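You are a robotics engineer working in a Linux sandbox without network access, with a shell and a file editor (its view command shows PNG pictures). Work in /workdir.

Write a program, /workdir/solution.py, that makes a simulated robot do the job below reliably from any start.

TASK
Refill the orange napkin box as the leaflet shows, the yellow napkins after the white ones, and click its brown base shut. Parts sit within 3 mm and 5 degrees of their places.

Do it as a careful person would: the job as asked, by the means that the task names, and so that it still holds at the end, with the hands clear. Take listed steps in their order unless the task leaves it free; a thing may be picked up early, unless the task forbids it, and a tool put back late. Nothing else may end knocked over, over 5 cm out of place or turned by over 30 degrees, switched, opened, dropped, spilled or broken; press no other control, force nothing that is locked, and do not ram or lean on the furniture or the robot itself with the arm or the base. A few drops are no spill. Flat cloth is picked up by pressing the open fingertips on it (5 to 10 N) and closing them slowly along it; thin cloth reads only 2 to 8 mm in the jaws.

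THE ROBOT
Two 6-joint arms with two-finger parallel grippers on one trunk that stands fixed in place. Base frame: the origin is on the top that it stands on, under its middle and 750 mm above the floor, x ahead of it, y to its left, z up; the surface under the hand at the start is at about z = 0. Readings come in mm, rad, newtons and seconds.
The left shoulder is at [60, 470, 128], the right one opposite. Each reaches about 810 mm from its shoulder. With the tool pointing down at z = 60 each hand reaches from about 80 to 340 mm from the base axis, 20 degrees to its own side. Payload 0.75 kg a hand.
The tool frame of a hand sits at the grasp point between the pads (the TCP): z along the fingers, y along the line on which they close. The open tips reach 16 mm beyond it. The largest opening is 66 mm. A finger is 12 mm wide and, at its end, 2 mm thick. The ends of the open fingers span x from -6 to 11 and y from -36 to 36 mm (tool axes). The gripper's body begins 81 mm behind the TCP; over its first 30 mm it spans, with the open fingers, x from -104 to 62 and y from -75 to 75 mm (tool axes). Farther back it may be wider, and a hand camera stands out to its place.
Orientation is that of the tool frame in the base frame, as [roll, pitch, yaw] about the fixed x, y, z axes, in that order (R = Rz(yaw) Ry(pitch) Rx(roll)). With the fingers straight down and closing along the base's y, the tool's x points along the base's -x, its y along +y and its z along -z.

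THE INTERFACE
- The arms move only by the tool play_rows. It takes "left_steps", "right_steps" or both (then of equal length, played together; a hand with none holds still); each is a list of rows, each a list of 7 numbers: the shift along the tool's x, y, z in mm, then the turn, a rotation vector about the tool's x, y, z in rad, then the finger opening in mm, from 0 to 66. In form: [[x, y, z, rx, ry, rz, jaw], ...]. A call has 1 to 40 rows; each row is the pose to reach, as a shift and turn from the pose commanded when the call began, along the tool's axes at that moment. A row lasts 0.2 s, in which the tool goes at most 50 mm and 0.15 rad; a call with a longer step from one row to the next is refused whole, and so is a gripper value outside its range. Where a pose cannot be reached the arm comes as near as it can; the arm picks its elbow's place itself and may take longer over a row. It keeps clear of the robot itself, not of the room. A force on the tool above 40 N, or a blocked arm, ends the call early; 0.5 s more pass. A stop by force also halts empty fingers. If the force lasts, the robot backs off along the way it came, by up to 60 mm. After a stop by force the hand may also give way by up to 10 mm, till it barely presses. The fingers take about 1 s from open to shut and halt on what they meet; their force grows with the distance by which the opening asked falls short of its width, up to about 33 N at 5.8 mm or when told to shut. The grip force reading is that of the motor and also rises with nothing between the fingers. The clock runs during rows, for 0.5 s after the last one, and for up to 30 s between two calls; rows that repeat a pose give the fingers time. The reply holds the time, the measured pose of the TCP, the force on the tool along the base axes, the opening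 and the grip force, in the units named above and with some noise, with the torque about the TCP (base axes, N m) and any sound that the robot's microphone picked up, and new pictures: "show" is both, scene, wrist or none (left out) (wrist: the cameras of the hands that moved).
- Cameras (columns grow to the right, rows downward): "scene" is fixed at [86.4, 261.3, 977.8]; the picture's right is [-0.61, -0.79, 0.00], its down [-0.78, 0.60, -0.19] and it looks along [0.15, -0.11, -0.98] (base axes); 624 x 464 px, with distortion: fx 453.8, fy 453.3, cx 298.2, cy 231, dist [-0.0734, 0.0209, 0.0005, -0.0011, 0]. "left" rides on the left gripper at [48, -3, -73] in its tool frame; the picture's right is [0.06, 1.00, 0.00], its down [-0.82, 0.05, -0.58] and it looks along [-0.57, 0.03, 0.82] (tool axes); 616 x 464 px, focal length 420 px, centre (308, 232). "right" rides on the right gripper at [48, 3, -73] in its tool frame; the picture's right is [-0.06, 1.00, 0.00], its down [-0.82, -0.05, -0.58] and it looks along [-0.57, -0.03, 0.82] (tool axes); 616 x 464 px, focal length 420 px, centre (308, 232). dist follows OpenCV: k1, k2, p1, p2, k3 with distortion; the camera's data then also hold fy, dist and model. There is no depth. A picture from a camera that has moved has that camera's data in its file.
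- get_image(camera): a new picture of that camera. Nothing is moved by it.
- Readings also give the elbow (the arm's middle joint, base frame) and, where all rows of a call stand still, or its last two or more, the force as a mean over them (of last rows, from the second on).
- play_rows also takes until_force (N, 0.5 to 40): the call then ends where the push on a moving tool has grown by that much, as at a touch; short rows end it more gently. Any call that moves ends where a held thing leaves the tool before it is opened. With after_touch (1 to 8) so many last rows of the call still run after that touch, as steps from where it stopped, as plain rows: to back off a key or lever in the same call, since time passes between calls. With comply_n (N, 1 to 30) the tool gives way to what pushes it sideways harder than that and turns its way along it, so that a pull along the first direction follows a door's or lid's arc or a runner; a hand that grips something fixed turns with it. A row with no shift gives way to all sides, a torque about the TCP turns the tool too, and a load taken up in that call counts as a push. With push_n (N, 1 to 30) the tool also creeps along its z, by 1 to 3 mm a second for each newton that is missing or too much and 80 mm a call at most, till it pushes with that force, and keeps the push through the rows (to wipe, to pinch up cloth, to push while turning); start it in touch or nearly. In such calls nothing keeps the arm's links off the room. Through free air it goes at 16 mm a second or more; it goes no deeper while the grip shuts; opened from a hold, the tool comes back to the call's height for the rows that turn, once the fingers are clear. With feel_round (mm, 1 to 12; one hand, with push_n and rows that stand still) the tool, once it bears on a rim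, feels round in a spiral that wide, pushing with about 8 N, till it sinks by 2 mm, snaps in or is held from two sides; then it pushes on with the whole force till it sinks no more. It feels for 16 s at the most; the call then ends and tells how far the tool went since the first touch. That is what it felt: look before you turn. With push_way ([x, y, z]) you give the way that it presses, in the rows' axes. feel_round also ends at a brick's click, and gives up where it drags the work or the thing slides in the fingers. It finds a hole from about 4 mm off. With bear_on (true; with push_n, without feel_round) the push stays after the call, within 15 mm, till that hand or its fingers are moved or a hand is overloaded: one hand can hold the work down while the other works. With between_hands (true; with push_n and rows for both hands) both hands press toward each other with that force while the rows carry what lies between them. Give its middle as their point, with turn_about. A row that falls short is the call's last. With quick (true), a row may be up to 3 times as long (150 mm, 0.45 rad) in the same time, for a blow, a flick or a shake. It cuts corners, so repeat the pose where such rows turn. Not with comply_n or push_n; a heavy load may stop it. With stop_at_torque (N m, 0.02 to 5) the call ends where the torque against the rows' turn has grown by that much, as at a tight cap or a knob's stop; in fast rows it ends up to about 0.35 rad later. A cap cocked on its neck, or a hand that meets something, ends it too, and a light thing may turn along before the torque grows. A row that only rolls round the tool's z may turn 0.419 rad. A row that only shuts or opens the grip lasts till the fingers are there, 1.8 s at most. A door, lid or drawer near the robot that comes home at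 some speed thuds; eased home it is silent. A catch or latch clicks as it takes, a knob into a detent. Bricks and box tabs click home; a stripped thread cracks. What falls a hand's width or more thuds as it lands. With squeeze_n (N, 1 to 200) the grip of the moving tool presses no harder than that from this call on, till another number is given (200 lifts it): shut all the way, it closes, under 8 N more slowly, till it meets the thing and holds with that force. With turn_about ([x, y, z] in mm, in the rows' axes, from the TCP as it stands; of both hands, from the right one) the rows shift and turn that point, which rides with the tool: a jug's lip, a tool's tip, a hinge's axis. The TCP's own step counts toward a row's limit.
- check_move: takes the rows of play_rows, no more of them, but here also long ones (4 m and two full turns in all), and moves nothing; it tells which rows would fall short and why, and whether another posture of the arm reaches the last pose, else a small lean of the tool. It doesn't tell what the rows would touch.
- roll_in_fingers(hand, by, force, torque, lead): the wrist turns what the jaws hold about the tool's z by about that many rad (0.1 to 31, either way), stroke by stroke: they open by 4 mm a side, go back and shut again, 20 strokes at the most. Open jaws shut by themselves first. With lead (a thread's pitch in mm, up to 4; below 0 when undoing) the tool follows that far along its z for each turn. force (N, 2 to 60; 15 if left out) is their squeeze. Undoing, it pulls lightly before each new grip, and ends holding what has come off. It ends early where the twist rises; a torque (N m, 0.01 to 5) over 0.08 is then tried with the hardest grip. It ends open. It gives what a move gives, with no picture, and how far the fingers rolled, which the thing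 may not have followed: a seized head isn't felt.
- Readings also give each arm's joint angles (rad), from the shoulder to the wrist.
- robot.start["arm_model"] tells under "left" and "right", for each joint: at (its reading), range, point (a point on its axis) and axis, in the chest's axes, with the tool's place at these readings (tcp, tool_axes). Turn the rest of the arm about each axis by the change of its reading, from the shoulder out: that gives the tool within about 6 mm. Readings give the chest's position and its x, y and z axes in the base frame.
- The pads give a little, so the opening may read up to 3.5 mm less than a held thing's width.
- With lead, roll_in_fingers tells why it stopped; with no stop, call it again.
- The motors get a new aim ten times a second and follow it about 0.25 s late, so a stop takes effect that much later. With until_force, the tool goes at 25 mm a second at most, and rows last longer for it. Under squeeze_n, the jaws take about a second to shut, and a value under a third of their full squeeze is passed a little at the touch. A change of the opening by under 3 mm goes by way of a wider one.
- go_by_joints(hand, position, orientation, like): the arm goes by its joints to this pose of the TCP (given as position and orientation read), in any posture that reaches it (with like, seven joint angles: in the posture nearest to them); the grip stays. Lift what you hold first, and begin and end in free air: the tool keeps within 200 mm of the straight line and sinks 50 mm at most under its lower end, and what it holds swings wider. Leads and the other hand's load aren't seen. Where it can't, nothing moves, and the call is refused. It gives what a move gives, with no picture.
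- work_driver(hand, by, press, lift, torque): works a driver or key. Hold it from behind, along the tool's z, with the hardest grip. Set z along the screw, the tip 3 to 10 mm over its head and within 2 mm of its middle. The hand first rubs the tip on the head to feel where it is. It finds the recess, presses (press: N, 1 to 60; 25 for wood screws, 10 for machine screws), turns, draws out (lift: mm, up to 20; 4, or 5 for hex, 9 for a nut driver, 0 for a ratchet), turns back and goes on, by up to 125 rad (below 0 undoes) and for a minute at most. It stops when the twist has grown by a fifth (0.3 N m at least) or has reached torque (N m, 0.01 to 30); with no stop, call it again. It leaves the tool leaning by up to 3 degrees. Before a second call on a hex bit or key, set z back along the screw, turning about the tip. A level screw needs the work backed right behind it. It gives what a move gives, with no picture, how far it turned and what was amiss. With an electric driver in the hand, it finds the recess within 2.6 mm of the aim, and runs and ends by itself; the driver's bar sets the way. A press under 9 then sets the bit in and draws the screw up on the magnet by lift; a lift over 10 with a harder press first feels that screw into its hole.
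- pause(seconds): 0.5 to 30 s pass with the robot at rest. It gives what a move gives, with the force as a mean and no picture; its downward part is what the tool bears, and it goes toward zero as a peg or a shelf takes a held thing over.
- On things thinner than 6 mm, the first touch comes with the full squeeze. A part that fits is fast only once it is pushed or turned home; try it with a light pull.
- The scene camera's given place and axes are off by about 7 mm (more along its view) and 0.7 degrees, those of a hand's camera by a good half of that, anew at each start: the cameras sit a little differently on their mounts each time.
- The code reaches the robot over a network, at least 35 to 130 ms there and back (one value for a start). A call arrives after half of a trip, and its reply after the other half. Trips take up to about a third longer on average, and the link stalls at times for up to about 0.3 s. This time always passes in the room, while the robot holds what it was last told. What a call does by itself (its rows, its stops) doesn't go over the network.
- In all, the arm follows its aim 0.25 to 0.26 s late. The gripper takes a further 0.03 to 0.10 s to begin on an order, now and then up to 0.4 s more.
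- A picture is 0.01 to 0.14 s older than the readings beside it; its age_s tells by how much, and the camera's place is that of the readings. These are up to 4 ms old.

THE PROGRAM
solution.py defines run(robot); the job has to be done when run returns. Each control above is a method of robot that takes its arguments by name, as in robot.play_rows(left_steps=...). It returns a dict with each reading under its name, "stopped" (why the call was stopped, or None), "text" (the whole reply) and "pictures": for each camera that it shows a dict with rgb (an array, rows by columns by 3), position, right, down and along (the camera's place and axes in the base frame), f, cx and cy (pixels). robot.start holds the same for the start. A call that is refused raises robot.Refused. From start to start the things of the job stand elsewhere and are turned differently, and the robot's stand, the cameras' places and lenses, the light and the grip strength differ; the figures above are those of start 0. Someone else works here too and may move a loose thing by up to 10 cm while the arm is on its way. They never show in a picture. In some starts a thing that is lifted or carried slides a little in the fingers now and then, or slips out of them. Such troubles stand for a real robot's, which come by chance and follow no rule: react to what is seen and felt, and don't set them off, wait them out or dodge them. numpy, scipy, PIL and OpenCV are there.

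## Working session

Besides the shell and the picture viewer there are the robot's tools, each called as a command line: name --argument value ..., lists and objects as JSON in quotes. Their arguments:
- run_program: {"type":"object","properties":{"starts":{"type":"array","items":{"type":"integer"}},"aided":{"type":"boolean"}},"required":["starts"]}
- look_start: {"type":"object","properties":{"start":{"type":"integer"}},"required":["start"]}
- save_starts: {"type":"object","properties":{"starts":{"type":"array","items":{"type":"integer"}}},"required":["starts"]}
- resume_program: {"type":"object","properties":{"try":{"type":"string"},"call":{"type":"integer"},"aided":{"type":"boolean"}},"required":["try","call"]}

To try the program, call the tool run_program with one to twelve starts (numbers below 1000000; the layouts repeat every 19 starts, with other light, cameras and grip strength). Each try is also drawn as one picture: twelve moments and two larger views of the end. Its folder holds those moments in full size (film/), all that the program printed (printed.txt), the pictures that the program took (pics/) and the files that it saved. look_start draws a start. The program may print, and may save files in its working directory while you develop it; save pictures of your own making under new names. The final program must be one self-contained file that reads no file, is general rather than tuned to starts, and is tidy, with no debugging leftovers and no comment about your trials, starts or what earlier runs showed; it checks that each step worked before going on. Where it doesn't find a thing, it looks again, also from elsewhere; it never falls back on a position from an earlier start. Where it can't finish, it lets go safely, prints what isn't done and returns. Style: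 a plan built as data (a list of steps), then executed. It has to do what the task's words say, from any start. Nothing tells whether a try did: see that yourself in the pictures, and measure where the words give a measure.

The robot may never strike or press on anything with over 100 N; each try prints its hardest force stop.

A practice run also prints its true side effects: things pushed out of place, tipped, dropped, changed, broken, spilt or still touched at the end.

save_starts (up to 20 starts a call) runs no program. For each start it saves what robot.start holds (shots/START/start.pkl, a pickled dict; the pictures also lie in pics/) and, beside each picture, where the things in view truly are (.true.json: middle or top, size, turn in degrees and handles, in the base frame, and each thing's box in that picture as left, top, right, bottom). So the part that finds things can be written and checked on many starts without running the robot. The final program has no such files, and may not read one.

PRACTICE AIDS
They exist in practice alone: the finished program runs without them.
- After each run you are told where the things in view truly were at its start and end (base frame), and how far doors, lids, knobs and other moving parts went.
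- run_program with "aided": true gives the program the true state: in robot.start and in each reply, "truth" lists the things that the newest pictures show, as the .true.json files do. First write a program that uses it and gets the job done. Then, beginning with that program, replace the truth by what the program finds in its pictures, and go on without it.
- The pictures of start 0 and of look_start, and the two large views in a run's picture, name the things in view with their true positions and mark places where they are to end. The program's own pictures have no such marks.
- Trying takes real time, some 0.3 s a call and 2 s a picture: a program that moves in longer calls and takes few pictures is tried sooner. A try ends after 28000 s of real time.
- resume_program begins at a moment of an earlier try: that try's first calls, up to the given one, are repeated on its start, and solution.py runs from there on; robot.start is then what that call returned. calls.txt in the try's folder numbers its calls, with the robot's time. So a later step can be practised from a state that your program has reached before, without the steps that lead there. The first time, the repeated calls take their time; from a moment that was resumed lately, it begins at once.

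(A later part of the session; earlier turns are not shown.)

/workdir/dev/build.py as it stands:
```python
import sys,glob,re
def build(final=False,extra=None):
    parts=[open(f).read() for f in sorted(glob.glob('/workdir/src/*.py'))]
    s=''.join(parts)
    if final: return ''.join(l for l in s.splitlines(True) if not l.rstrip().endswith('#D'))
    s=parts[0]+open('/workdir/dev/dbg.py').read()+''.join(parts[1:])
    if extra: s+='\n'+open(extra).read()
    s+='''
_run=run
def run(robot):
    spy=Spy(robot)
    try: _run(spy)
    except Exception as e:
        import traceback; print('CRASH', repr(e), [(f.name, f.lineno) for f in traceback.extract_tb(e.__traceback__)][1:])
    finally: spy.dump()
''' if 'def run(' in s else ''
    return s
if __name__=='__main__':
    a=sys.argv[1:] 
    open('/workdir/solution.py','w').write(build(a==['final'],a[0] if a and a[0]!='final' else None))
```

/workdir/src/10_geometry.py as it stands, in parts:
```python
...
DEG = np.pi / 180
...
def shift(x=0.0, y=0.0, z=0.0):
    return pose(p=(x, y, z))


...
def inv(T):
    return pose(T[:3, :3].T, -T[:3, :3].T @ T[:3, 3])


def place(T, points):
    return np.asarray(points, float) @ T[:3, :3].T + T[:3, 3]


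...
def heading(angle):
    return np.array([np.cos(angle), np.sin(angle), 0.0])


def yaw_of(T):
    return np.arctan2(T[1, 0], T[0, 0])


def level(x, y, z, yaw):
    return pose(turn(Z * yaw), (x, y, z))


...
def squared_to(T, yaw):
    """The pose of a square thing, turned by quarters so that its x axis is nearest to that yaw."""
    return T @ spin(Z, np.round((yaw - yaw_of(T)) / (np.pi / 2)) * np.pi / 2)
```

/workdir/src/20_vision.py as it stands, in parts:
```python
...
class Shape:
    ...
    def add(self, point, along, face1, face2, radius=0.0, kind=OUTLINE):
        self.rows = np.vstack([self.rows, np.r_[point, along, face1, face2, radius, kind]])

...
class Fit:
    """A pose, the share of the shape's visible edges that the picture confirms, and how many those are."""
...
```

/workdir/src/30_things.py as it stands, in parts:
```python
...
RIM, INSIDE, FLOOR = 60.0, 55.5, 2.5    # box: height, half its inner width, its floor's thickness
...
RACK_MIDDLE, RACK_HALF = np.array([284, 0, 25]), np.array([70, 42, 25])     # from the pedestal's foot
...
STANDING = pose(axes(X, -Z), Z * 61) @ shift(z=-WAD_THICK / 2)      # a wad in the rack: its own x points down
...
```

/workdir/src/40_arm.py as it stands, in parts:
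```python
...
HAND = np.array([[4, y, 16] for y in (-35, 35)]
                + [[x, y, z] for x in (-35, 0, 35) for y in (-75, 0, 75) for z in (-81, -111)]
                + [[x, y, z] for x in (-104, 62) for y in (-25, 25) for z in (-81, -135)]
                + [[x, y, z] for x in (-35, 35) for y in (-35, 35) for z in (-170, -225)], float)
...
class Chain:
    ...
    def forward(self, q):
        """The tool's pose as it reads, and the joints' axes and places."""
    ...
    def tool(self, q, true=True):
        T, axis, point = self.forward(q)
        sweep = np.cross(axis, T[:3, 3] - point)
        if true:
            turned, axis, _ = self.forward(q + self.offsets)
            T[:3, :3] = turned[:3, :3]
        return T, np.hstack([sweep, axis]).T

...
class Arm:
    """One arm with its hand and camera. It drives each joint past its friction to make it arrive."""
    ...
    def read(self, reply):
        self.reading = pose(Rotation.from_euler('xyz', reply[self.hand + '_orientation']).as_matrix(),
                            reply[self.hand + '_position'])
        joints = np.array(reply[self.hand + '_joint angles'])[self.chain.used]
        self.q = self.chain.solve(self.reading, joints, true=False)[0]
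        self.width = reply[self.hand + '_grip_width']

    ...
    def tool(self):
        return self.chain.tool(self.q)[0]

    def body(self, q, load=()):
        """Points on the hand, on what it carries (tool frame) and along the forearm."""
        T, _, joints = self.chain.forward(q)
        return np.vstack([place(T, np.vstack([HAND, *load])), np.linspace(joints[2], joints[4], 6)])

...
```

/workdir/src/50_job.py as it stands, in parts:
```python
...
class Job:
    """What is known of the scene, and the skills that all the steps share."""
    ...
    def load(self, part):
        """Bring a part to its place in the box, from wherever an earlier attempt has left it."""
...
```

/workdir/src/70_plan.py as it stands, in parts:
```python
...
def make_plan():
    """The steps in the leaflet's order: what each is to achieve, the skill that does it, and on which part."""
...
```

View /workdir/runs/021_start207/film.png

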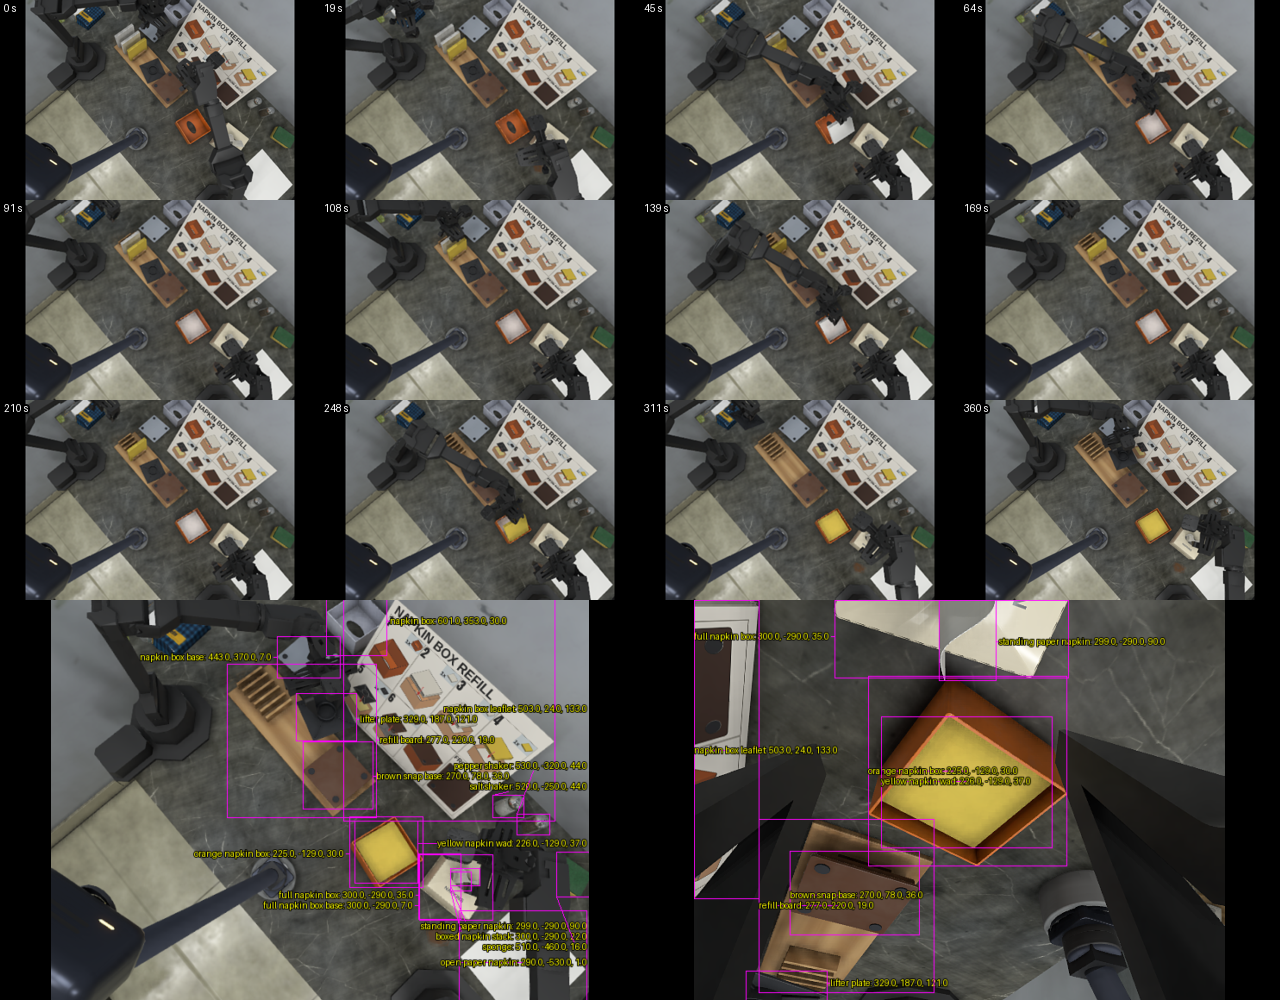

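```bash
cd /workdir && grep -h -E "go right|route|choose" runs/018_start17/dbg.txt | sed -e 's/\[ */[/g' -e 's/  */ /g' | sed -n '18,30p'; echo; for d in runs/01[678]* runs/02*; do echo -n "${d##*/} go:"; grep -h " go " $d/dbg.txt | awk '$4>1.5{printf " %s%s",substr($3,1,1),$4}'; echo -n " route:"; grep -h route $d/dbg.txt | awk '$3>25{printf " %s%s",$1,int($3)}'; echo " refused: $(grep -c refused $d/dbg.txt)"; done; tail -22 runs/021_start207/dbg.txt | sed -e 's/\[ */[/g' -e 's/  */ /g' | cut -c1-200
```

```text
[88] choose 0.85 [31. -6. 99. -1. 90. -150.] [68. 31. 64. 24. 55. -130.] side -100.41
[88] go right 0.0 [42. -33. 133. 13. 69. -42.]
[88] route 0.0 1
[91] route 0.0 1
[99] route 0.0 1
[117] route 0.0 1
[121] choose 1.21 [28. -1. 125. 29. 59. -96.] [71. 48. 42. 11. 72. -30.] side -100.45
[121] go right 4.72 [29. 8. 94. 18. 89. -113.]
[121] route 18.0 1
[125] route 0.0 1
[132] route 93.21 2
[157] route 0.0 1
[161] choose 1.53 [20. 9. 130. 88. 65. 136.] [59. 25. 99. 96. 42. 158.] side -100.63

016_start0 go: r1.56 route: [11]42 [75]74 [106]50 [132]30 refused: 0
016_start11 go: r3.47 route: [11]41 [126]25 refused: 0
016_start3 go: r4.11 route: [11]62 [128]57 [150]46 [165]90 refused: 1
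016_start4 go: r5.77 route: [11]76 [125]73 refused: 0
016_start8 go: r4.23 route: [11]61 [118]25 [130]73 refused: 0
016_start9 go: r4.86 route: [11]55 [129]33 [161]32 refused: 0
017_start12 go: r3.8 route: [11]39 refused: 0
017_start13 go: r2.55 route: [120]25 refused: 0
017_start14 go: r4.56 route: [11]194 [149]50 refused: 0
017_start15 go: r3.47 route: [11]36 [112]25 [124]80 refused: 0
017_start5 go: r4.92 route: [12]71 [80]31 [107]26 [122]58 [149]65 refused: 1
017_start7 go: r4.88 route: [11]41 [128]41 refused: 0
018_start16 go: r6.04 route: [11]70 [146]43 refused: 0
018_start17 go: r4.72 route: [11]69 [132]93 refused: 0
018_start18 go: r4.89 route: [11]57 [133]29 refused: 0
018_start20 go: r3.7 route: [11]46 [151]29 refused: 0
018_start33 go: r4.37 route: [11]202 [146]52 refused: 0
018_start34 go: r3.63 route: [11]25 [127]25 [139]84 refused: 0
020_start21 go: r2.64 route: [11]62 [134]26 [177]87 [199]29 refused: 1
020_start22 go: r4.12 route: [11]73 [145]51 [172]89 refused: 1
020_start24 go: r5.04 route: [11]80 [84]27 [172]59 [201]64 refused: 1
020_start27 go: r4.99 route: [11]60 [145]38 refused: 0
020_start29 go: r4.77 route: [11]43 [155]35 refused: 0
020_start33 go: r4.43 route: [11]205 [138]48 refused: 0
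021_start200 go: r4.48 route: [11]70 [171]33 refused: 0
021_start201 go: r3.85 route: [123]26 refused: 0
021_start202 go: r4.06 route: [11]39 refused: 0
021_start203 go: r4.77 route: [11]41 [132]37 refused: 0
021_start204 go: r4.78 route: [11]201 [150]74 refused: 0
021_start205 go: r3.86 route: [11]47 [131]25 [143]95 refused: 0
021_start206 go: r6.11 route: [11]74 [147]43 refused: 0
021_start207 go: r6.71 r6.63 r6.62 route: [11]68 [139]31 [151]166 [157]46 [163]50 [168]127 [173]49 [178]51 [183]127 [187]83 refused: 6
[178] go right 6.62 [38. -7. 103. 8. 86. -82.]
[178] route 51.38 2
[180] swing right [44. -39. 96. 4. 97. -63.] [-4.9 7.3 -4.7 3.1 1.9 1. ] 334.1
[181] swing right [39. -7. 93. 8. 96. -81.] [-0.1 -0.4 -2.2 0.8 -0.2 -0.5] 335.5
[182] settled right [0.8 0.2 1.4] [0.2 -0. 0.2]
[183] sight right 0.99 184.0 [-2. 3.4 0.8] [0.1 0.2 0.2]
[183] route 127.86 2
[184] swing left [42. -6. 77. 6. 87. -8.] [-2.8 -2.3 3. -0. 1.2 1.2] 339.9
[185] TEXT ['stopped (left hand): the force on the tool passed its limit at 40 N (the readings are from after the stop) (hand on the other arm); the commanded pose is now the measured one']
[185] swing left [66. 41. 46. 12. 75. -29.] [-77. -120.8 88.3 -18.9 29.1 50.1] 341.8
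[185] TROUBLE the left arm was stopped: stopped (left hand): the force on the tool passed its limit at 40 N (the readings are from after the stop) (hand on the other arm); the commanded pose is now th
[186] swing right [38. -7. 103. 8. 86. -83.] [-0.4 0.1 -0.8 3.9 0.4 -1.8] 342.6
[187] swing left [66. 40. 46. 11. 75. -28.] [0. -1.3 3.1 0.1 -1.7 -0.3] 343.4
[187] go left 0.0 [13. -31. 113. -1. 101. 15.]
[187] route 83.35 2
[189] swing left [40. 4. 41. 6. 112. -3.] [-3.1 135.9 -308.4 11.8 153.1 15.3] 347.8
[190] swing left [13. -23. 95. -1. 109. 16.] [4.4 134.6 -305.2 1.5 150.1 23.2] 349.7
[191] TROUBLE the left arm fell short
[192] swing right [38. -7. 103. 8. 86. -83.] [0.2 -0.3 0.3 0. -0. 0.2] 353.4
[193] swing left [13. -16. 79. -0. 118. 17.] [-0.7 120.4 -291.1 4.2 144.7 19.5] 354.6
[193] route 0.0 1
[194] swing left [33. 2. 105. 27. 70. -86.] [0.1 131.6 -302.7 -0.4 148.7 25.8] 356.8
```

```bash
cd /workdir && cat > dev/dry.py <<'E'
# dry.py [seed]: kinematic dry run of the whole plan with true poses; reports the worst crowding of each kind
exec(open('/workdir/dev/lib.py').read())
import types,collections
L=pickle.load(open('dev/layouts.pkl','rb'))
seed=int(sys.argv[1]) if len(sys.argv)>1 and sys.argv[1]!='-' else None
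only=[int(a) for a in sys.argv[2:]]
rng=np.random.default_rng(seed)
class R:
    class Refused(Exception): pass
    start=pickle.load(open('shots/0/start.pkl','rb'))
Arm.fit_camera=lambda s,p:None
W={}
def note(arm,qs):
    for q in qs:
        held=[] if arm.hand=='right' or not arm.jaw==0 else place(job.held,cur.corners)
        P=arm.body(q,held); O=arm.partner.body(arm.partner.q); x,y,z=P.T
        rack=np.linalg.norm(np.maximum(np.abs(place(inv(board),P[:len(HAND)])-RACK_MIDDLE)-RACK_HALF,0)[2:],axis=1).min()
        for k,v in (('arm',np.linalg.norm(P[:,None]-O,axis=2).min()),('trunk',np.hypot(x,y).min()),('leaf',-(x-board[0,3]-80-.5*z).max()),('rack',rack)):
            if v<W.get(k,(999,))[0]: W[k]=(v,stage+':'+arm.hand[0]+sys._getframe(1).f_code.co_name[:2])
def setq(arm,q): arm.q=np.array(q); arm.reading=arm.command=arm.chain.forward(arm.q)[0]
def follow(s,path,jaw=None,**k):
    note(s,path); setq(s,path[-1]); s.jaw=s.jaw if jaw is None else jaw
def swing(s,q): note(s,np.linspace(s.q,q,12)); W['elbow']=min(W.get('elbow',(999,'')),(q[2]/DEG,stage)); setq(s,q)
def grip(s,jaw): s.jaw=jaw; s.width=cur.width if jaw==0 else jaw
Arm.follow,Arm.swing,Arm.grip,Arm.press=follow,swing,grip,lambda s,f:None
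Arm.view=lambda s:None; Arm.learn_turn=lambda s,a,b,c:a
Job.from_above=lambda s,shape,z,p=None: truth[shape.tone]
Job.sight=lambda s,arm,shape,T,y=1: squared_to(truth[shape.tone],yaw_of(T))
Job.watch=lambda s,part: inv(s.box)@s.left.tool@s.held
def measure(s,part):
    part.n=getattr(part,'n',0)+1
    return shift(*(([-3,1,part.floor] if part.n==1 else [0,0,part.floor]) if not isinstance(part,Base) else [-4,0,RIM+4] if part.n==1 else [0,0,RIM]))
Job.measure=measure
def locate(view,shape,guesses,*a,**k):
    f=sys._getframe(1); V=f.f_locals
    if f.f_code.co_name=='find': return Fit(board@shift([284,332,236][int(round((cur.floor-FLOOR)/14))])@STANDING,1,99)
    return Fit(V.get('lying',V.get('source')),1,99)
posts=[]
_post=Job.post
def post(s,*a):
    _post(s,*a); c=place(inv(s.box),place(s.right.tool,(48,3,-73)))-RIM*Z
    posts.append('%d/%d/%d'%(np.linalg.norm(c).round(-1),np.arcsin(c[2]/np.linalg.norm(c))/DEG+.5,(np.arctan2(c[1],c[0])/DEG).round(-1)))
Job.post=post
for k,(b,by,ba,bay,li,liy,f) in enumerate(L):
    if only and k not in only: continue
    if seed is not None: b=np.add(b,heading(rng.uniform(-3.4,.2))*rng.uniform(50,100)); by+=rng.uniform(0,90)
    board=squared_to(level(*ba[:2],0,bay*DEG),np.pi/2)
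    truth={'orange':level(*b[:2],0,by*DEG),'brown':board@shift(z=38),'dark':level(*li[:2],8,liy*DEG)}
    job=Job(R); job.right.heard='snap'; W.clear(); posts.clear(); err=''; grips=''
    for n,(goal,skill,*parts) in enumerate(make_plan()):
        stage='swwylbce'[n]; cur=parts[0] if parts else None
        if n==6: cur.n=5
        try: skill(job,*parts)
        except Trouble as e: err+=' FAIL %s %s'%(stage,e); break
        if n in(1,4,5): grips+=' g%d'%[i for i,(G,_) in enumerate(cur.grips) if G is job.grip][0]
    print('%2d (%d,%d)'%(k,*b[:2]),' '.join('%s %d %s'%(a,*W[a]) for a in('arm','trunk','leaf','rack','elbow')),'|',*[posts[i] for i in(0,3,4) if i<len(posts)],grips,err,flush=True)
E
time (python3 dev/dry.py - 0 1 2 3 4 5 6 7 8 9 > /tmp/d1.txt & python3 dev/dry.py - 10 11 12 13 14 15 16 17 18 > /tmp/d2.txt; wait); cat /tmp/d1.txt /tmp/d2.txt
```

```text
Traceback (most recent call last):
  File "/workdir/dev/dry.py", line 53, in <module>
    try: skill(job,*parts)
         ~~~~~^^^^^^^^^^^^
  File "sol", line 1049, in load
  File "sol", line 1196, in straighten
  File "sol", line 1180, in nudge
  File "sol", line 1265, in centre
  File "sol", line 1076, in dab
  File "sol", line 1064, in touch
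  File "sol", line 1074, in act
AttributeError: 'Arm' object has no attribute 'reply'
Traceback (most recent call last):
  File "/workdir/dev/dry.py", line 53, in <module>
    try: skill(job,*parts)
         ~~~~~^^^^^^^^^^^^
  File "sol", line 1049, in load
  File "sol", line 1196, in straighten
  File "sol", line 1180, in nudge
  File "sol", line 1265, in centre
  File "sol", line 1076, in dab
  File "sol", line 1064, in touch
  File "sol", line 1074, in act
AttributeError: 'Arm' object has no attribute 'reply'

real	0m1.694s
user	0m2.596s
sys	0m0.195s
```

```bash
cd /workdir && wc -l src/*.py && cat dev/dry.py && cat src/45_routes.py
```

```text
  100 src/10_geometry.py
  270 src/20_vision.py
   49 src/30_things.py
  286 src/40_arm.py
   65 src/45_routes.py
  321 src/50_job.py
  244 src/60_parts.py
   48 src/70_plan.py
 1383 total
# dry.py [seed]: kinematic dry run of the whole plan with true poses; reports the worst crowding of each kind
exec(open('/workdir/dev/lib.py').read())
import types,collections
L=pickle.load(open('dev/layouts.pkl','rb'))
seed=int(sys.argv[1]) if len(sys.argv)>1 and sys.argv[1]!='-' else None
only=[int(a) for a in sys.argv[2:]]
rng=np.random.default_rng(seed)
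class R:
    class Refused(Exception): pass
    start=pickle.load(open('shots/0/start.pkl','rb'))
Arm.fit_camera=lambda s,p:None
W={}
def note(arm,qs):
    for q in qs:
        held=[] if arm.hand=='right' or not arm.jaw==0 else place(job.held,cur.corners)
        P=arm.body(q,held); O=arm.partner.body(arm.partner.q); x,y,z=P.T
        rack=np.linalg.norm(np.maximum(np.abs(place(inv(board),P[:len(HAND)])-RACK_MIDDLE)-RACK_HALF,0)[2:],axis=1).min()
        for k,v in (('arm',np.linalg.norm(P[:,None]-O,axis=2).min()),('trunk',np.hypot(x,y).min()),('leaf',-(x-board[0,3]-80-.5*z).max()),('rack',rack)):
            if v<W.get(k,(999,))[0]: W[k]=(v,stage+':'+arm.hand[0]+sys._getframe(1).f_code.co_name[:2])
def setq(arm,q): arm.q=np.array(q); arm.reading=arm.command=arm.chain.forward(arm.q)[0]
def follow(s,path,jaw=None,**k):
    note(s,path); setq(s,path[-1]); s.jaw=s.jaw if jaw is None else jaw
def swing(s,q): note(s,np.linspace(s.q,q,12)); W['elbow']=min(W.get('elbow',(999,'')),(q[2]/DEG,stage)); setq(s,q)
def grip(s,jaw): s.jaw=jaw; s.width=cur.width if jaw==0 else jaw
Arm.follow,Arm.swing,Arm.grip,Arm.press=follow,swing,grip,lambda s,f:None
Arm.view=lambda s:None; Arm.learn_turn=lambda s,a,b,c:a
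Job.from_above=lambda s,shape,z,p=None: truth[shape.tone]
Job.sight=lambda s,arm,shape,T,y=1: squared_to(truth[shape.tone],yaw_of(T))
Job.watch=lambda s,part: inv(s.box)@s.left.tool@s.held
def measure(s,part):
    part.n=getattr(part,'n',0)+1
    return shift(*(([-3,1,part.floor] if part.n==1 else [0,0,part.floor]) if not isinstance(part,Base) else [-4,0,RIM+4] if part.n==1 else [0,0,RIM]))
Job.measure=measure
def locate(view,shape,guesses,*a,**k):
    f=sys._getframe(1); V=f.f_locals
    if f.f_code.co_name=='find': return Fit(board@shift([284,332,236][int(round((cur.floor-FLOOR)/14))])@STANDING,1,99)
    return Fit(V.get('lying',V.get('source')),1,99)
posts=[]
_post=Job.post
def post(s,*a):
    _post(s,*a); c=place(inv(s.box),place(s.right.tool,(48,3,-73)))-RIM*Z
    posts.append('%d/%d/%d'%(np.linalg.norm(c).round(-1),np.arcsin(c[2]/np.linalg.norm(c))/DEG+.5,(np.arctan2(c[1],c[0])/DEG).round(-1)))
Job.post=post
for k,(b,by,ba,bay,li,liy,f) in enumerate(L):
    if only and k not in only: continue
    if seed is not None: b=np.add(b,heading(rng.uniform(-3.4,.2))*rng.uniform(50,100)); by+=rng.uniform(0,90)
    board=squared_to(level(*ba[:2],0,bay*DEG),np.pi/2)
    truth={'orange':level(*b[:2],0,by*DEG),'brown':board@shift(z=38),'dark':level(*li[:2],8,liy*DEG)}
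    job=Job(R); job.right.heard='snap'; W.clear(); posts.clear(); err=''; grips=''
    for n,(goal,skill,*parts) in enumerate(make_plan()):
        stage='swwylbce'[n]; cur=parts[0] if parts else None
        if n==6: cur.n=5
        try: skill(job,*parts)
        except Trouble as e: err+=' FAIL %s %s'%(stage,e); break
        if n in(1,4,5): grips+=' g%d'%[i for i,(G,_) in enumerate(cur.grips) if G is job.grip][0]
    print('%2d (%d,%d)'%(k,*b[:2]),' '.join('%s %d %s'%(a,*W[a]) for a in('arm','trunk','leaf','rack','elbow')),'|',*[posts[i] for i in(0,3,4) if i<len(posts)],grips,err,flush=True)


# ---------------------------------------------------------------- postures and routes

def looking(target, azimuth, elevation, distance):
    """The tool pose from which its camera sees the target from that direction and distance."""
    ahead, pitch = heading(azimuth), elevation + 35 * DEG
    sight = ahead * np.cos(elevation) - Z * np.sin(elevation)
    R = axes(ahead * np.cos(pitch) - Z * np.sin(pitch), -ahead * np.sin(pitch) - Z * np.cos(pitch))
    return pose(R, target - sight * (distance - 87))


class Room:
    """What stands about the arms. `board` is the refill board's frame: at its pedestal, x toward the rack."""

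    def __init__(self, board):
        self.board = board

    def crowding(self, points, other):
        """By how many mm these points come too near the trunk, the leaflet, the rack or the other arm."""
        x, y, z = points.T
        off_rack = np.maximum(np.abs(place(inv(self.board), points) - RACK_MIDDLE) - RACK_HALF, 0)
        return max(0, 105 - np.hypot(x, y).min(), (x - self.board[0, 3] - 80 - .5 * z).max(),
                   25 - np.linalg.norm(off_rack[2:], axis=1).min(),
                   75 - np.linalg.norm(points[:, None] - other, axis=2).min(initial=np.inf))

    def rate(self, arm, poses, other=np.zeros((0, 3))):
        """A cost for passing through the poses, low where the arm is at ease and has room; and its first posture."""
        cost = 0
        first = q = arm.chain.posture(poses[0])
        for T in poses:
            before, (q, miss) = q, arm.chain.solve(T, q)
            limit = np.minimum(q - arm.chain.low, arm.chain.high - q).min()
            cost = max(cost, miss + 12 * max(0, .5 - q[4]) + 8 * max(0, .4 - limit) + 2 * max(0, .9 - q[2])
                       + self.crowding(arm.body(q), other) / 6 + np.abs(q - before).max())
        return cost, first

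    def go(self, arm, options, other, height=150):
        """Travel to the first pose of the easiest list of poses; earlier lists are preferred."""
        rated = [(*self.rate(arm, poses, other), poses[0]) for poses in options]
        cost, q, T = rated[np.argmin([cost + .2 * k + .3 * np.abs(q - arm.q).max()
                                      for k, (cost, q, _) in enumerate(rated)])]
        dbg('go', arm.hand, cost, (q / DEG).round())  #D
        if cost > 15:
            raise Trouble(f'the {arm.hand} arm cannot get there')
        self.travel(arm, T, q, other, height)

    def travel(self, arm, T, q, other, height, load=()):
        """Go to pose T in a posture near q, with hand and load above that height on the way."""
        routes = []
        for extra in (0, 40, 90):
            first, last = (arm.chain.solve(shift(z=max(0, height + extra - arm.body(k, load)[:, 2].min()))
                                           @ arm.chain.tool(k)[0], k)[0] for k in (arm.q, arm.chain.solve(T, q)[0]))
            for lean in (0, .25, .5):
                via = (first + last) / 2 - lean * np.eye(6)[1]
                bodies = [arm.body(k, load) for k in np.vstack([np.linspace(first, via, 8), np.linspace(via, last, 8)])]
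                cost = sum(max(0, height - 8 - b[:, 2].min()) + self.crowding(b, other) for b in bodies)
                routes.append((cost + extra / 5 + 30 * lean, first, [via, last] if lean else [last]))
        cost, first, stops = min(routes, key=lambda route: route[0])
        dbg('  route', cost, len(stops))  #D
        if np.abs(first - arm.q).max() > .01:
            arm.follow(np.linspace(arm.q, first, 4)[1:])
        for stop in stops:
            arm.swing(stop)
        arm.settle(T)
```

```bash
cd /workdir && cat src/40_arm.py
```

```text
# ---------------------------------------------------------------- the arms

# Points on the outside of a hand, in the tool's frame: fingertips, rail, camera mounts and wrist.
HAND = np.array([[4, y, 16] for y in (-35, 35)]
                + [[x, y, z] for x in (-35, 0, 35) for y in (-75, 0, 75) for z in (-81, -111)]
                + [[x, y, z] for x in (-104, 62) for y in (-25, 25) for z in (-81, -135)]
                + [[x, y, z] for x in (-35, 35) for y in (-35, 35) for z in (-170, -225)], float)

TIPS = shift(4.3, 0, 16.4)      # the middle between the fingertips

RUN_UP = np.array([8, 16, 16, 10, 10, 10]) / 1000           # turns after which the joints slide evenly
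SOFTNESS = np.array([5, 3.5, 3.5, 15, 15, 15]) / 1000       # rad for each N m


def hand_blocks(width):
    """Blocks that enclose the hand at that opening, in the tool's frame."""
    blocks = [((-104, -75, -140), (62, 75, -81))]
    for x, out, low, high in (((-8, 16), 13, -10, 18), ((-22, 24), 31, -81, -10)):
        near, far = width / 2 - 2, width / 2 + out
        blocks += [((x[0], near, low), (x[1], far, high)), ((x[0], -far, low), (x[1], -near, high))]
    return blocks


class Chain:
    """An arm's six joints. `offsets` are the joints' reading errors, as far as they turn the tool."""

    def __init__(self, start, hand):
        model = start['arm_model'][hand]
        chest = pose(np.transpose(start['chest axes']), start['chest position'])
        self.used = np.any(model['axis'], axis=1)
        self.zero = np.array(model['at'])[self.used]
        self.low, self.high = np.array(model['range'])[self.used].T
        self.axis = unit(np.array(model['axis'])[self.used] @ chest[:3, :3].T)
        self.point = place(chest, model['point'])[self.used]
        tip = chest @ pose(np.transpose(model['tool_axes']), model['tcp'])
        self.tip = pose(Rotation.from_matrix(tip[:3, :3]).as_matrix(), tip[:3, 3])
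        self.offsets = np.zeros(6)

    def forward(self, q):
        """The tool's pose as it reads, and the joints' axes and places."""
        R, p, axis, point = np.eye(3), np.zeros(3), np.zeros((6, 3)), np.zeros((6, 3))
        for k, angle in enumerate(q - self.zero):
            axis[k], point[k] = R @ self.axis[k], R @ self.point[k] + p
            R = R @ turn(self.axis[k] * angle)
            p = point[k] - R @ self.point[k]
        return pose(R, p) @ self.tip, axis, point

    def tool(self, q, true=True):
        T, axis, point = self.forward(q)
        sweep = np.cross(axis, T[:3, 3] - point)
        if true:
            turned, axis, _ = self.forward(q + self.offsets)
            T[:3, :3] = turned[:3, :3]
        return T, np.hstack([sweep, axis]).T

    def solve(self, T, q, true=True, limited=True):
        """Joint angles near q that give the pose, and by how many mm they miss it."""
        scale, slack = np.repeat([1.0, 200.0], 3), np.repeat([-.03, -.03 if limited else 9], 3)
        for _ in range(30):
            reached, J = self.tool(q, true)
            miss = gap(T, reached) * scale
            if np.linalg.norm(miss) < .05:
                break
            J = J * scale[:, None]
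            step = np.linalg.solve(J.T @ J + 16 * np.eye(6), J.T @ miss)
            q = np.clip(q + step / max(1, np.abs(step).max() / .5), self.low - slack, self.high + slack)
        return q, np.linalg.norm(miss)

    def posture(self, T):
        """Joint angles for a pose. The wrist is always bent the same way, so it never passes its straight posture."""
        wrist = T[:3, 3] - 200 * T[:3, 2] - self.point[1]
        q = np.array([np.arctan2(wrist[1], wrist[0]) * np.sign(self.axis[0, 2]), 0, 1.5, 0, .8, 0])
        q[5] = turn_of(self.forward(q)[0][:3, :3].T @ T[:3, :3])[2] * np.sign(self.axis[5] @ self.tip[:3, 2])
        q = self.solve(T, q, limited=False)[0]
        if q[4] < 0:
            q = q * [1, 1, 1, 1, -1, 1] + np.array([0, 0, 0, 1, 0, 1]) * np.pi
        return self.solve(T, np.clip((q + np.pi) % (2 * np.pi) - np.pi, self.low, self.high))[0]

    def levers(self, q):
        """The lever of the hand's weight about each joint, in units of 100 mm."""
        T, axis, point = self.forward(q)
        return np.cross(axis, place(T, (-10, 0, -100)) - point)[:, 2] / 100


class Drag:
    """How far each joint's command must lead it: sag under the hand's weight, and friction. Learnt on the way."""

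    def __init__(self, chain):
        self.chain = chain
        self.terms = np.array([[0, 0, 3, 0], [8, 6.5, 5, 2.6], [-7, 0, 2, 1.2],
                               [0, 7, 1.5, 2], [0, 10, 3, 0], [0, 0, 2.5, 0]]) / 1000
        self.doubt = np.array([np.diag(np.square(np.array(d) / 1000)) for d in (
            [1, 0, 1, 0], [4, 1.5, 3, .7], [4, 1, 2, .5], [2, 3, 1, 1], [2, 3, 1, 1], [2, 0, 1, 0])])

    def factors(self, q, way):
        lever = self.chain.levers(q)
        return np.column_stack([np.ones(6), lever, way, way * np.abs(lever)])

    def lead(self, q, way=np.zeros(6)):
        return (self.terms * self.factors(q, way)).sum(1)

    def learn(self, q, lead, way):
        for k in np.flatnonzero(way):
            P, H = self.doubt[k], self.factors(q, way)[k]
            P[0, 0] += 1e-6
            gain = P @ H / (H @ P @ H + 1.5e-6)
            self.terms[k] += gain * (lead[k] - H @ self.terms[k])
            P -= np.outer(gain, H @ P)


class Arm:
    """One arm with its hand and camera. It drives each joint past its friction to make it arrive."""

    def __init__(self, robot, hand):
        self.robot, self.hand, self.chain = robot, hand, Chain(robot.start, hand)
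        self.jaw, self.heard, self.partner = 66.0, '', None
        self.offset_doubt = np.diag(np.square(np.array([1, 1, 1, 3, 2, 3]) * DEG))
        self.drag = Drag(self.chain)
        self.read(robot.start)
        self.command = self.reading
        self.fit_camera(robot.start['pictures'][hand])

    def take(self, reply):
        """Note the reply to a move. The resting arm creeps, so its readings are renewed too."""
        self.reply = reply
        self.heard += ' '.join(line for line in reply['text'].splitlines() if line.startswith('heard'))
        self.read(reply)
        self.partner.read(reply)

    def read(self, reply):
        self.reading = pose(Rotation.from_euler('xyz', reply[self.hand + '_orientation']).as_matrix(),
                            reply[self.hand + '_position'])
        joints = np.array(reply[self.hand + '_joint angles'])[self.chain.used]
        self.q = self.chain.solve(self.reading, joints, true=False)[0]
        self.width = reply[self.hand + '_grip_width']

    @property
    def tool(self):
        return self.chain.tool(self.q)[0]

    def body(self, q, load=()):
        """Points on the hand, on what it carries (tool frame) and along the forearm."""
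        T, _, joints = self.chain.forward(q)
        return np.vstack([place(T, np.vstack([HAND, *load])), np.linspace(joints[2], joints[4], 6)])

    def fit_camera(self, picture):
        """Find where the camera sits on the hand from the outline of the open fingers."""
        view = View(picture)
        view.pose = inv(self.reading) @ view.pose
        fit = locate(view, finger_outlines(view.eye), [shift(x, 0, z) for x in (-6, 0, 6) for z in range(-15, 16, 3)],
                     40, [5, 5, 5, .003, .003, .003], tries=16)
        dbg(self.hand, 'fingers', fit.share, d6(gap(fit.T, np.eye(4))))  #D
        view.pose = self.mount = inv(fit.T) @ view.pose if fit.share > .3 else view.pose
        self.grey, self.mask = view.grey, finger_mask(view)

    def view(self):
        view = View(self.robot.get_image(camera=self.hand)['pictures'][self.hand], self.grey)
        view.pose, view.mask = self.tool @ self.mount, self.mask
        return view

    def learn_turn(self, seen, true, doubt):
        """A thing was seen at one pose and truly stands turned like the other: correct the joint offsets."""
        in_tool, J = inv(self.tool) @ seen, self.chain.tool(self.q)[1][3:]
        P = self.offset_doubt + np.eye(6) * (.2 * DEG) ** 2
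        gain = P @ J.T @ np.linalg.inv(J @ P @ J.T + np.diag(np.square(doubt)))
        self.chain.offsets = self.chain.offsets + gain @ gap(true, seen)[3:]
        self.offset_doubt = P - gain @ J @ P
        return self.tool @ in_tool

    def play(self, poses, jaws):
        """Send commanded poses as rows."""
        for first in range(0, len(poses), 40):
            steps = [inv(self.command) @ T for T in poses[first:first + 40]]
            rows = [np.r_[S[:3, 3], turn_of(S[:3, :3]), jaw].tolist() for S, jaw in zip(steps, jaws[first:])]
            self.take(self.robot.play_rows(**{self.hand + '_steps': rows}))
            self.command, self.jaw = poses[first + len(rows) - 1], rows[-1][6]
            self.check()

    def check(self):
        if self.reply['stopped']:
            self.command = self.reading
            self.drag.doubt[:, 0, 0] += 1e-4
            raise Trouble(f'the {self.hand} arm was stopped: {self.reply["stopped"]}')

    def follow(self, path, jaw=None, pace=1.0, free=True):
        """Run along a list of joint angles, then leave the motors at the middle of their friction."""
        knots = np.array([self.q] + list(path))
        tips = [self.chain.forward(q)[0] for q in knots]
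        spans = [gap(B, A) for A, B in zip(tips, tips[1:])]
        cost = np.cumsum([0] + [max(np.linalg.norm(d[:3]) / 26, np.linalg.norm(d[3:]) / .08,
                                    np.abs(dq).max() / .15, .8) for d, dq in zip(spans, np.diff(knots, axis=0))])
        rows = cost[-1] / pace
        ramp = min(3.0, max(rows, 1.0))
        times = np.linspace(0, 1, int(np.ceil(rows + ramp)) * 2 + 1)[1::2]
        speed = np.minimum(np.minimum(times, 1 - times) * len(times) / ramp, 1)
        joints = np.array([np.interp(np.cumsum(speed) / speed.sum() * cost[-1], cost, k) for k in knots.T]).T
        ways, way, turned, run = [], np.zeros(6), self.q, self.q
        for q in joints:
            moved = np.abs(q - turned) > .0008
            run = np.where(moved & (np.sign(q - turned) != way), turned, run)
            way, turned = np.where(moved, np.sign(q - turned), way), np.where(moved, q, turned)
            ways.append(way)
        sent = [q + self.drag.lead(q, way) for q, way in zip(joints, ways[1:] + ways[-1:])]
        poses = []
        for q in sent + sent[-1:] * 2 + [joints[-1] + self.drag.lead(joints[-1])]:
            poses += between(poses[-1] if poses else self.command, self.chain.forward(q)[0], 48, .14)
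        jaws = np.interp(range(1, len(poses) + 1), [0, len(sent)], [self.jaw, self.jaw if jaw is None else jaw])
        self.play(poses, jaws)
        if np.linalg.norm(gap(self.reading, tips[-1])[:3]) > 25:
            raise Trouble(f'the {self.hand} arm fell short')
        if free:
            self.drag.learn(self.q, sent[-1] - self.q, way * (np.abs(joints[-1] - run) > .7 * RUN_UP))

    def line(self, *targets):
        """Joint angles along straight lines through these poses."""
        path, q, at = [], self.q, self.tool
        for target in targets:
            for T in between(at, target, 15, .06):
                q, miss = self.chain.solve(T, q)
                if miss > 6:
                    raise Trouble(f'the {self.hand} arm cannot reach {T[:3, 3].round()}')
                path.append(q)
            at = target
        return path

    def move(self, *targets, **options):
        self.follow(self.line(*targets), **options)
        dbg('  moved', self.hand, d6(gap(self.tool, targets[-1])))  #D

    def settle(self, T, within=np.inf, jaw=None):
        """Arrive at a pose in free air as exactly as the joints allow: each takes a short run-up from above."""
        for _ in range(3):
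            path = self.line(T)
            down = np.linalg.lstsq(self.chain.tool(path[-1])[1], [0, 0, -1, 0, 0, 0], rcond=1e-5)[0]
            run_up = RUN_UP * np.where(down < -2e-4, -1, 1)
            self.follow(path[:-2] + [path[-1] - run_up, path[-1] - run_up, path[-1]], jaw)
            dbg('  settled', self.hand, d6(gap(self.tool, T)))  #D
            if np.linalg.norm(gap(self.tool, T)[:3]) < within:
                return

    def swing(self, q, splits=2):
        """Go to a posture by the joints, in free air."""
        sent, like = q + self.drag.lead(q, np.sign(q - self.q) * (np.abs(q - self.q) > .01)), np.zeros(7)
        T, like[self.chain.used] = self.chain.forward(sent)[0], sent
        try:
            self.take(self.robot.go_by_joints(
                hand=self.hand, position=T[:3, 3].tolist(), like=like.tolist(),
                orientation=Rotation.from_matrix(T[:3, :3]).as_euler('xyz').tolist()))
        except self.robot.Refused as refusal:
            dbg('  refused', refusal)  #D
            if not splits:
                raise Trouble(f'the {self.hand} arm finds no way: {refusal}')
            self.swing((self.q + q) / 2, splits - 1)
            return self.swing(q, splits - 1)
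        self.command = T
        dbg('  swing', self.hand, (self.q / DEG).round(), (self.q - q) * 1000, self.reply['time_s'])  #D
        self.check()

    def rest(self):
        """Command the pose in which the arm stands. A slip that stopped the last call may stop this one too."""
        try:
            self.swing(self.q)
        except Trouble:
            self.swing(self.q)

    def wind_up(self):
        """How far the soft joints are wound up for each newton with which the fingertips lean straight down."""
        T, J = self.chain.tool(self.q)
        return SOFTNESS * (J.T @ np.r_[-Z, np.cross(T[:3, :3] @ TIPS[:3, 3], -Z)]) / 1000

    def press(self, force):
        target = self.chain.forward(self.q + self.drag.lead(self.q) + force * self.wind_up())[0]
        poses = between(self.command, target, 4, .02) + [target] * 2
        self.play(poses, [self.jaw] * len(poses))

    def grip(self, jaw):
        self.play([self.command] * 2, [jaw] * 2)


def between(A, B, step, angle):
    """Evenly spaced poses from A (left out) to B."""
    d = gap(B, A)
    count = int(max(np.linalg.norm(d[:3]) / step, np.linalg.norm(d[3:]) / angle)) + 1
    return [nudged(A, d * k / count) for k in range(1, count + 1)]
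```

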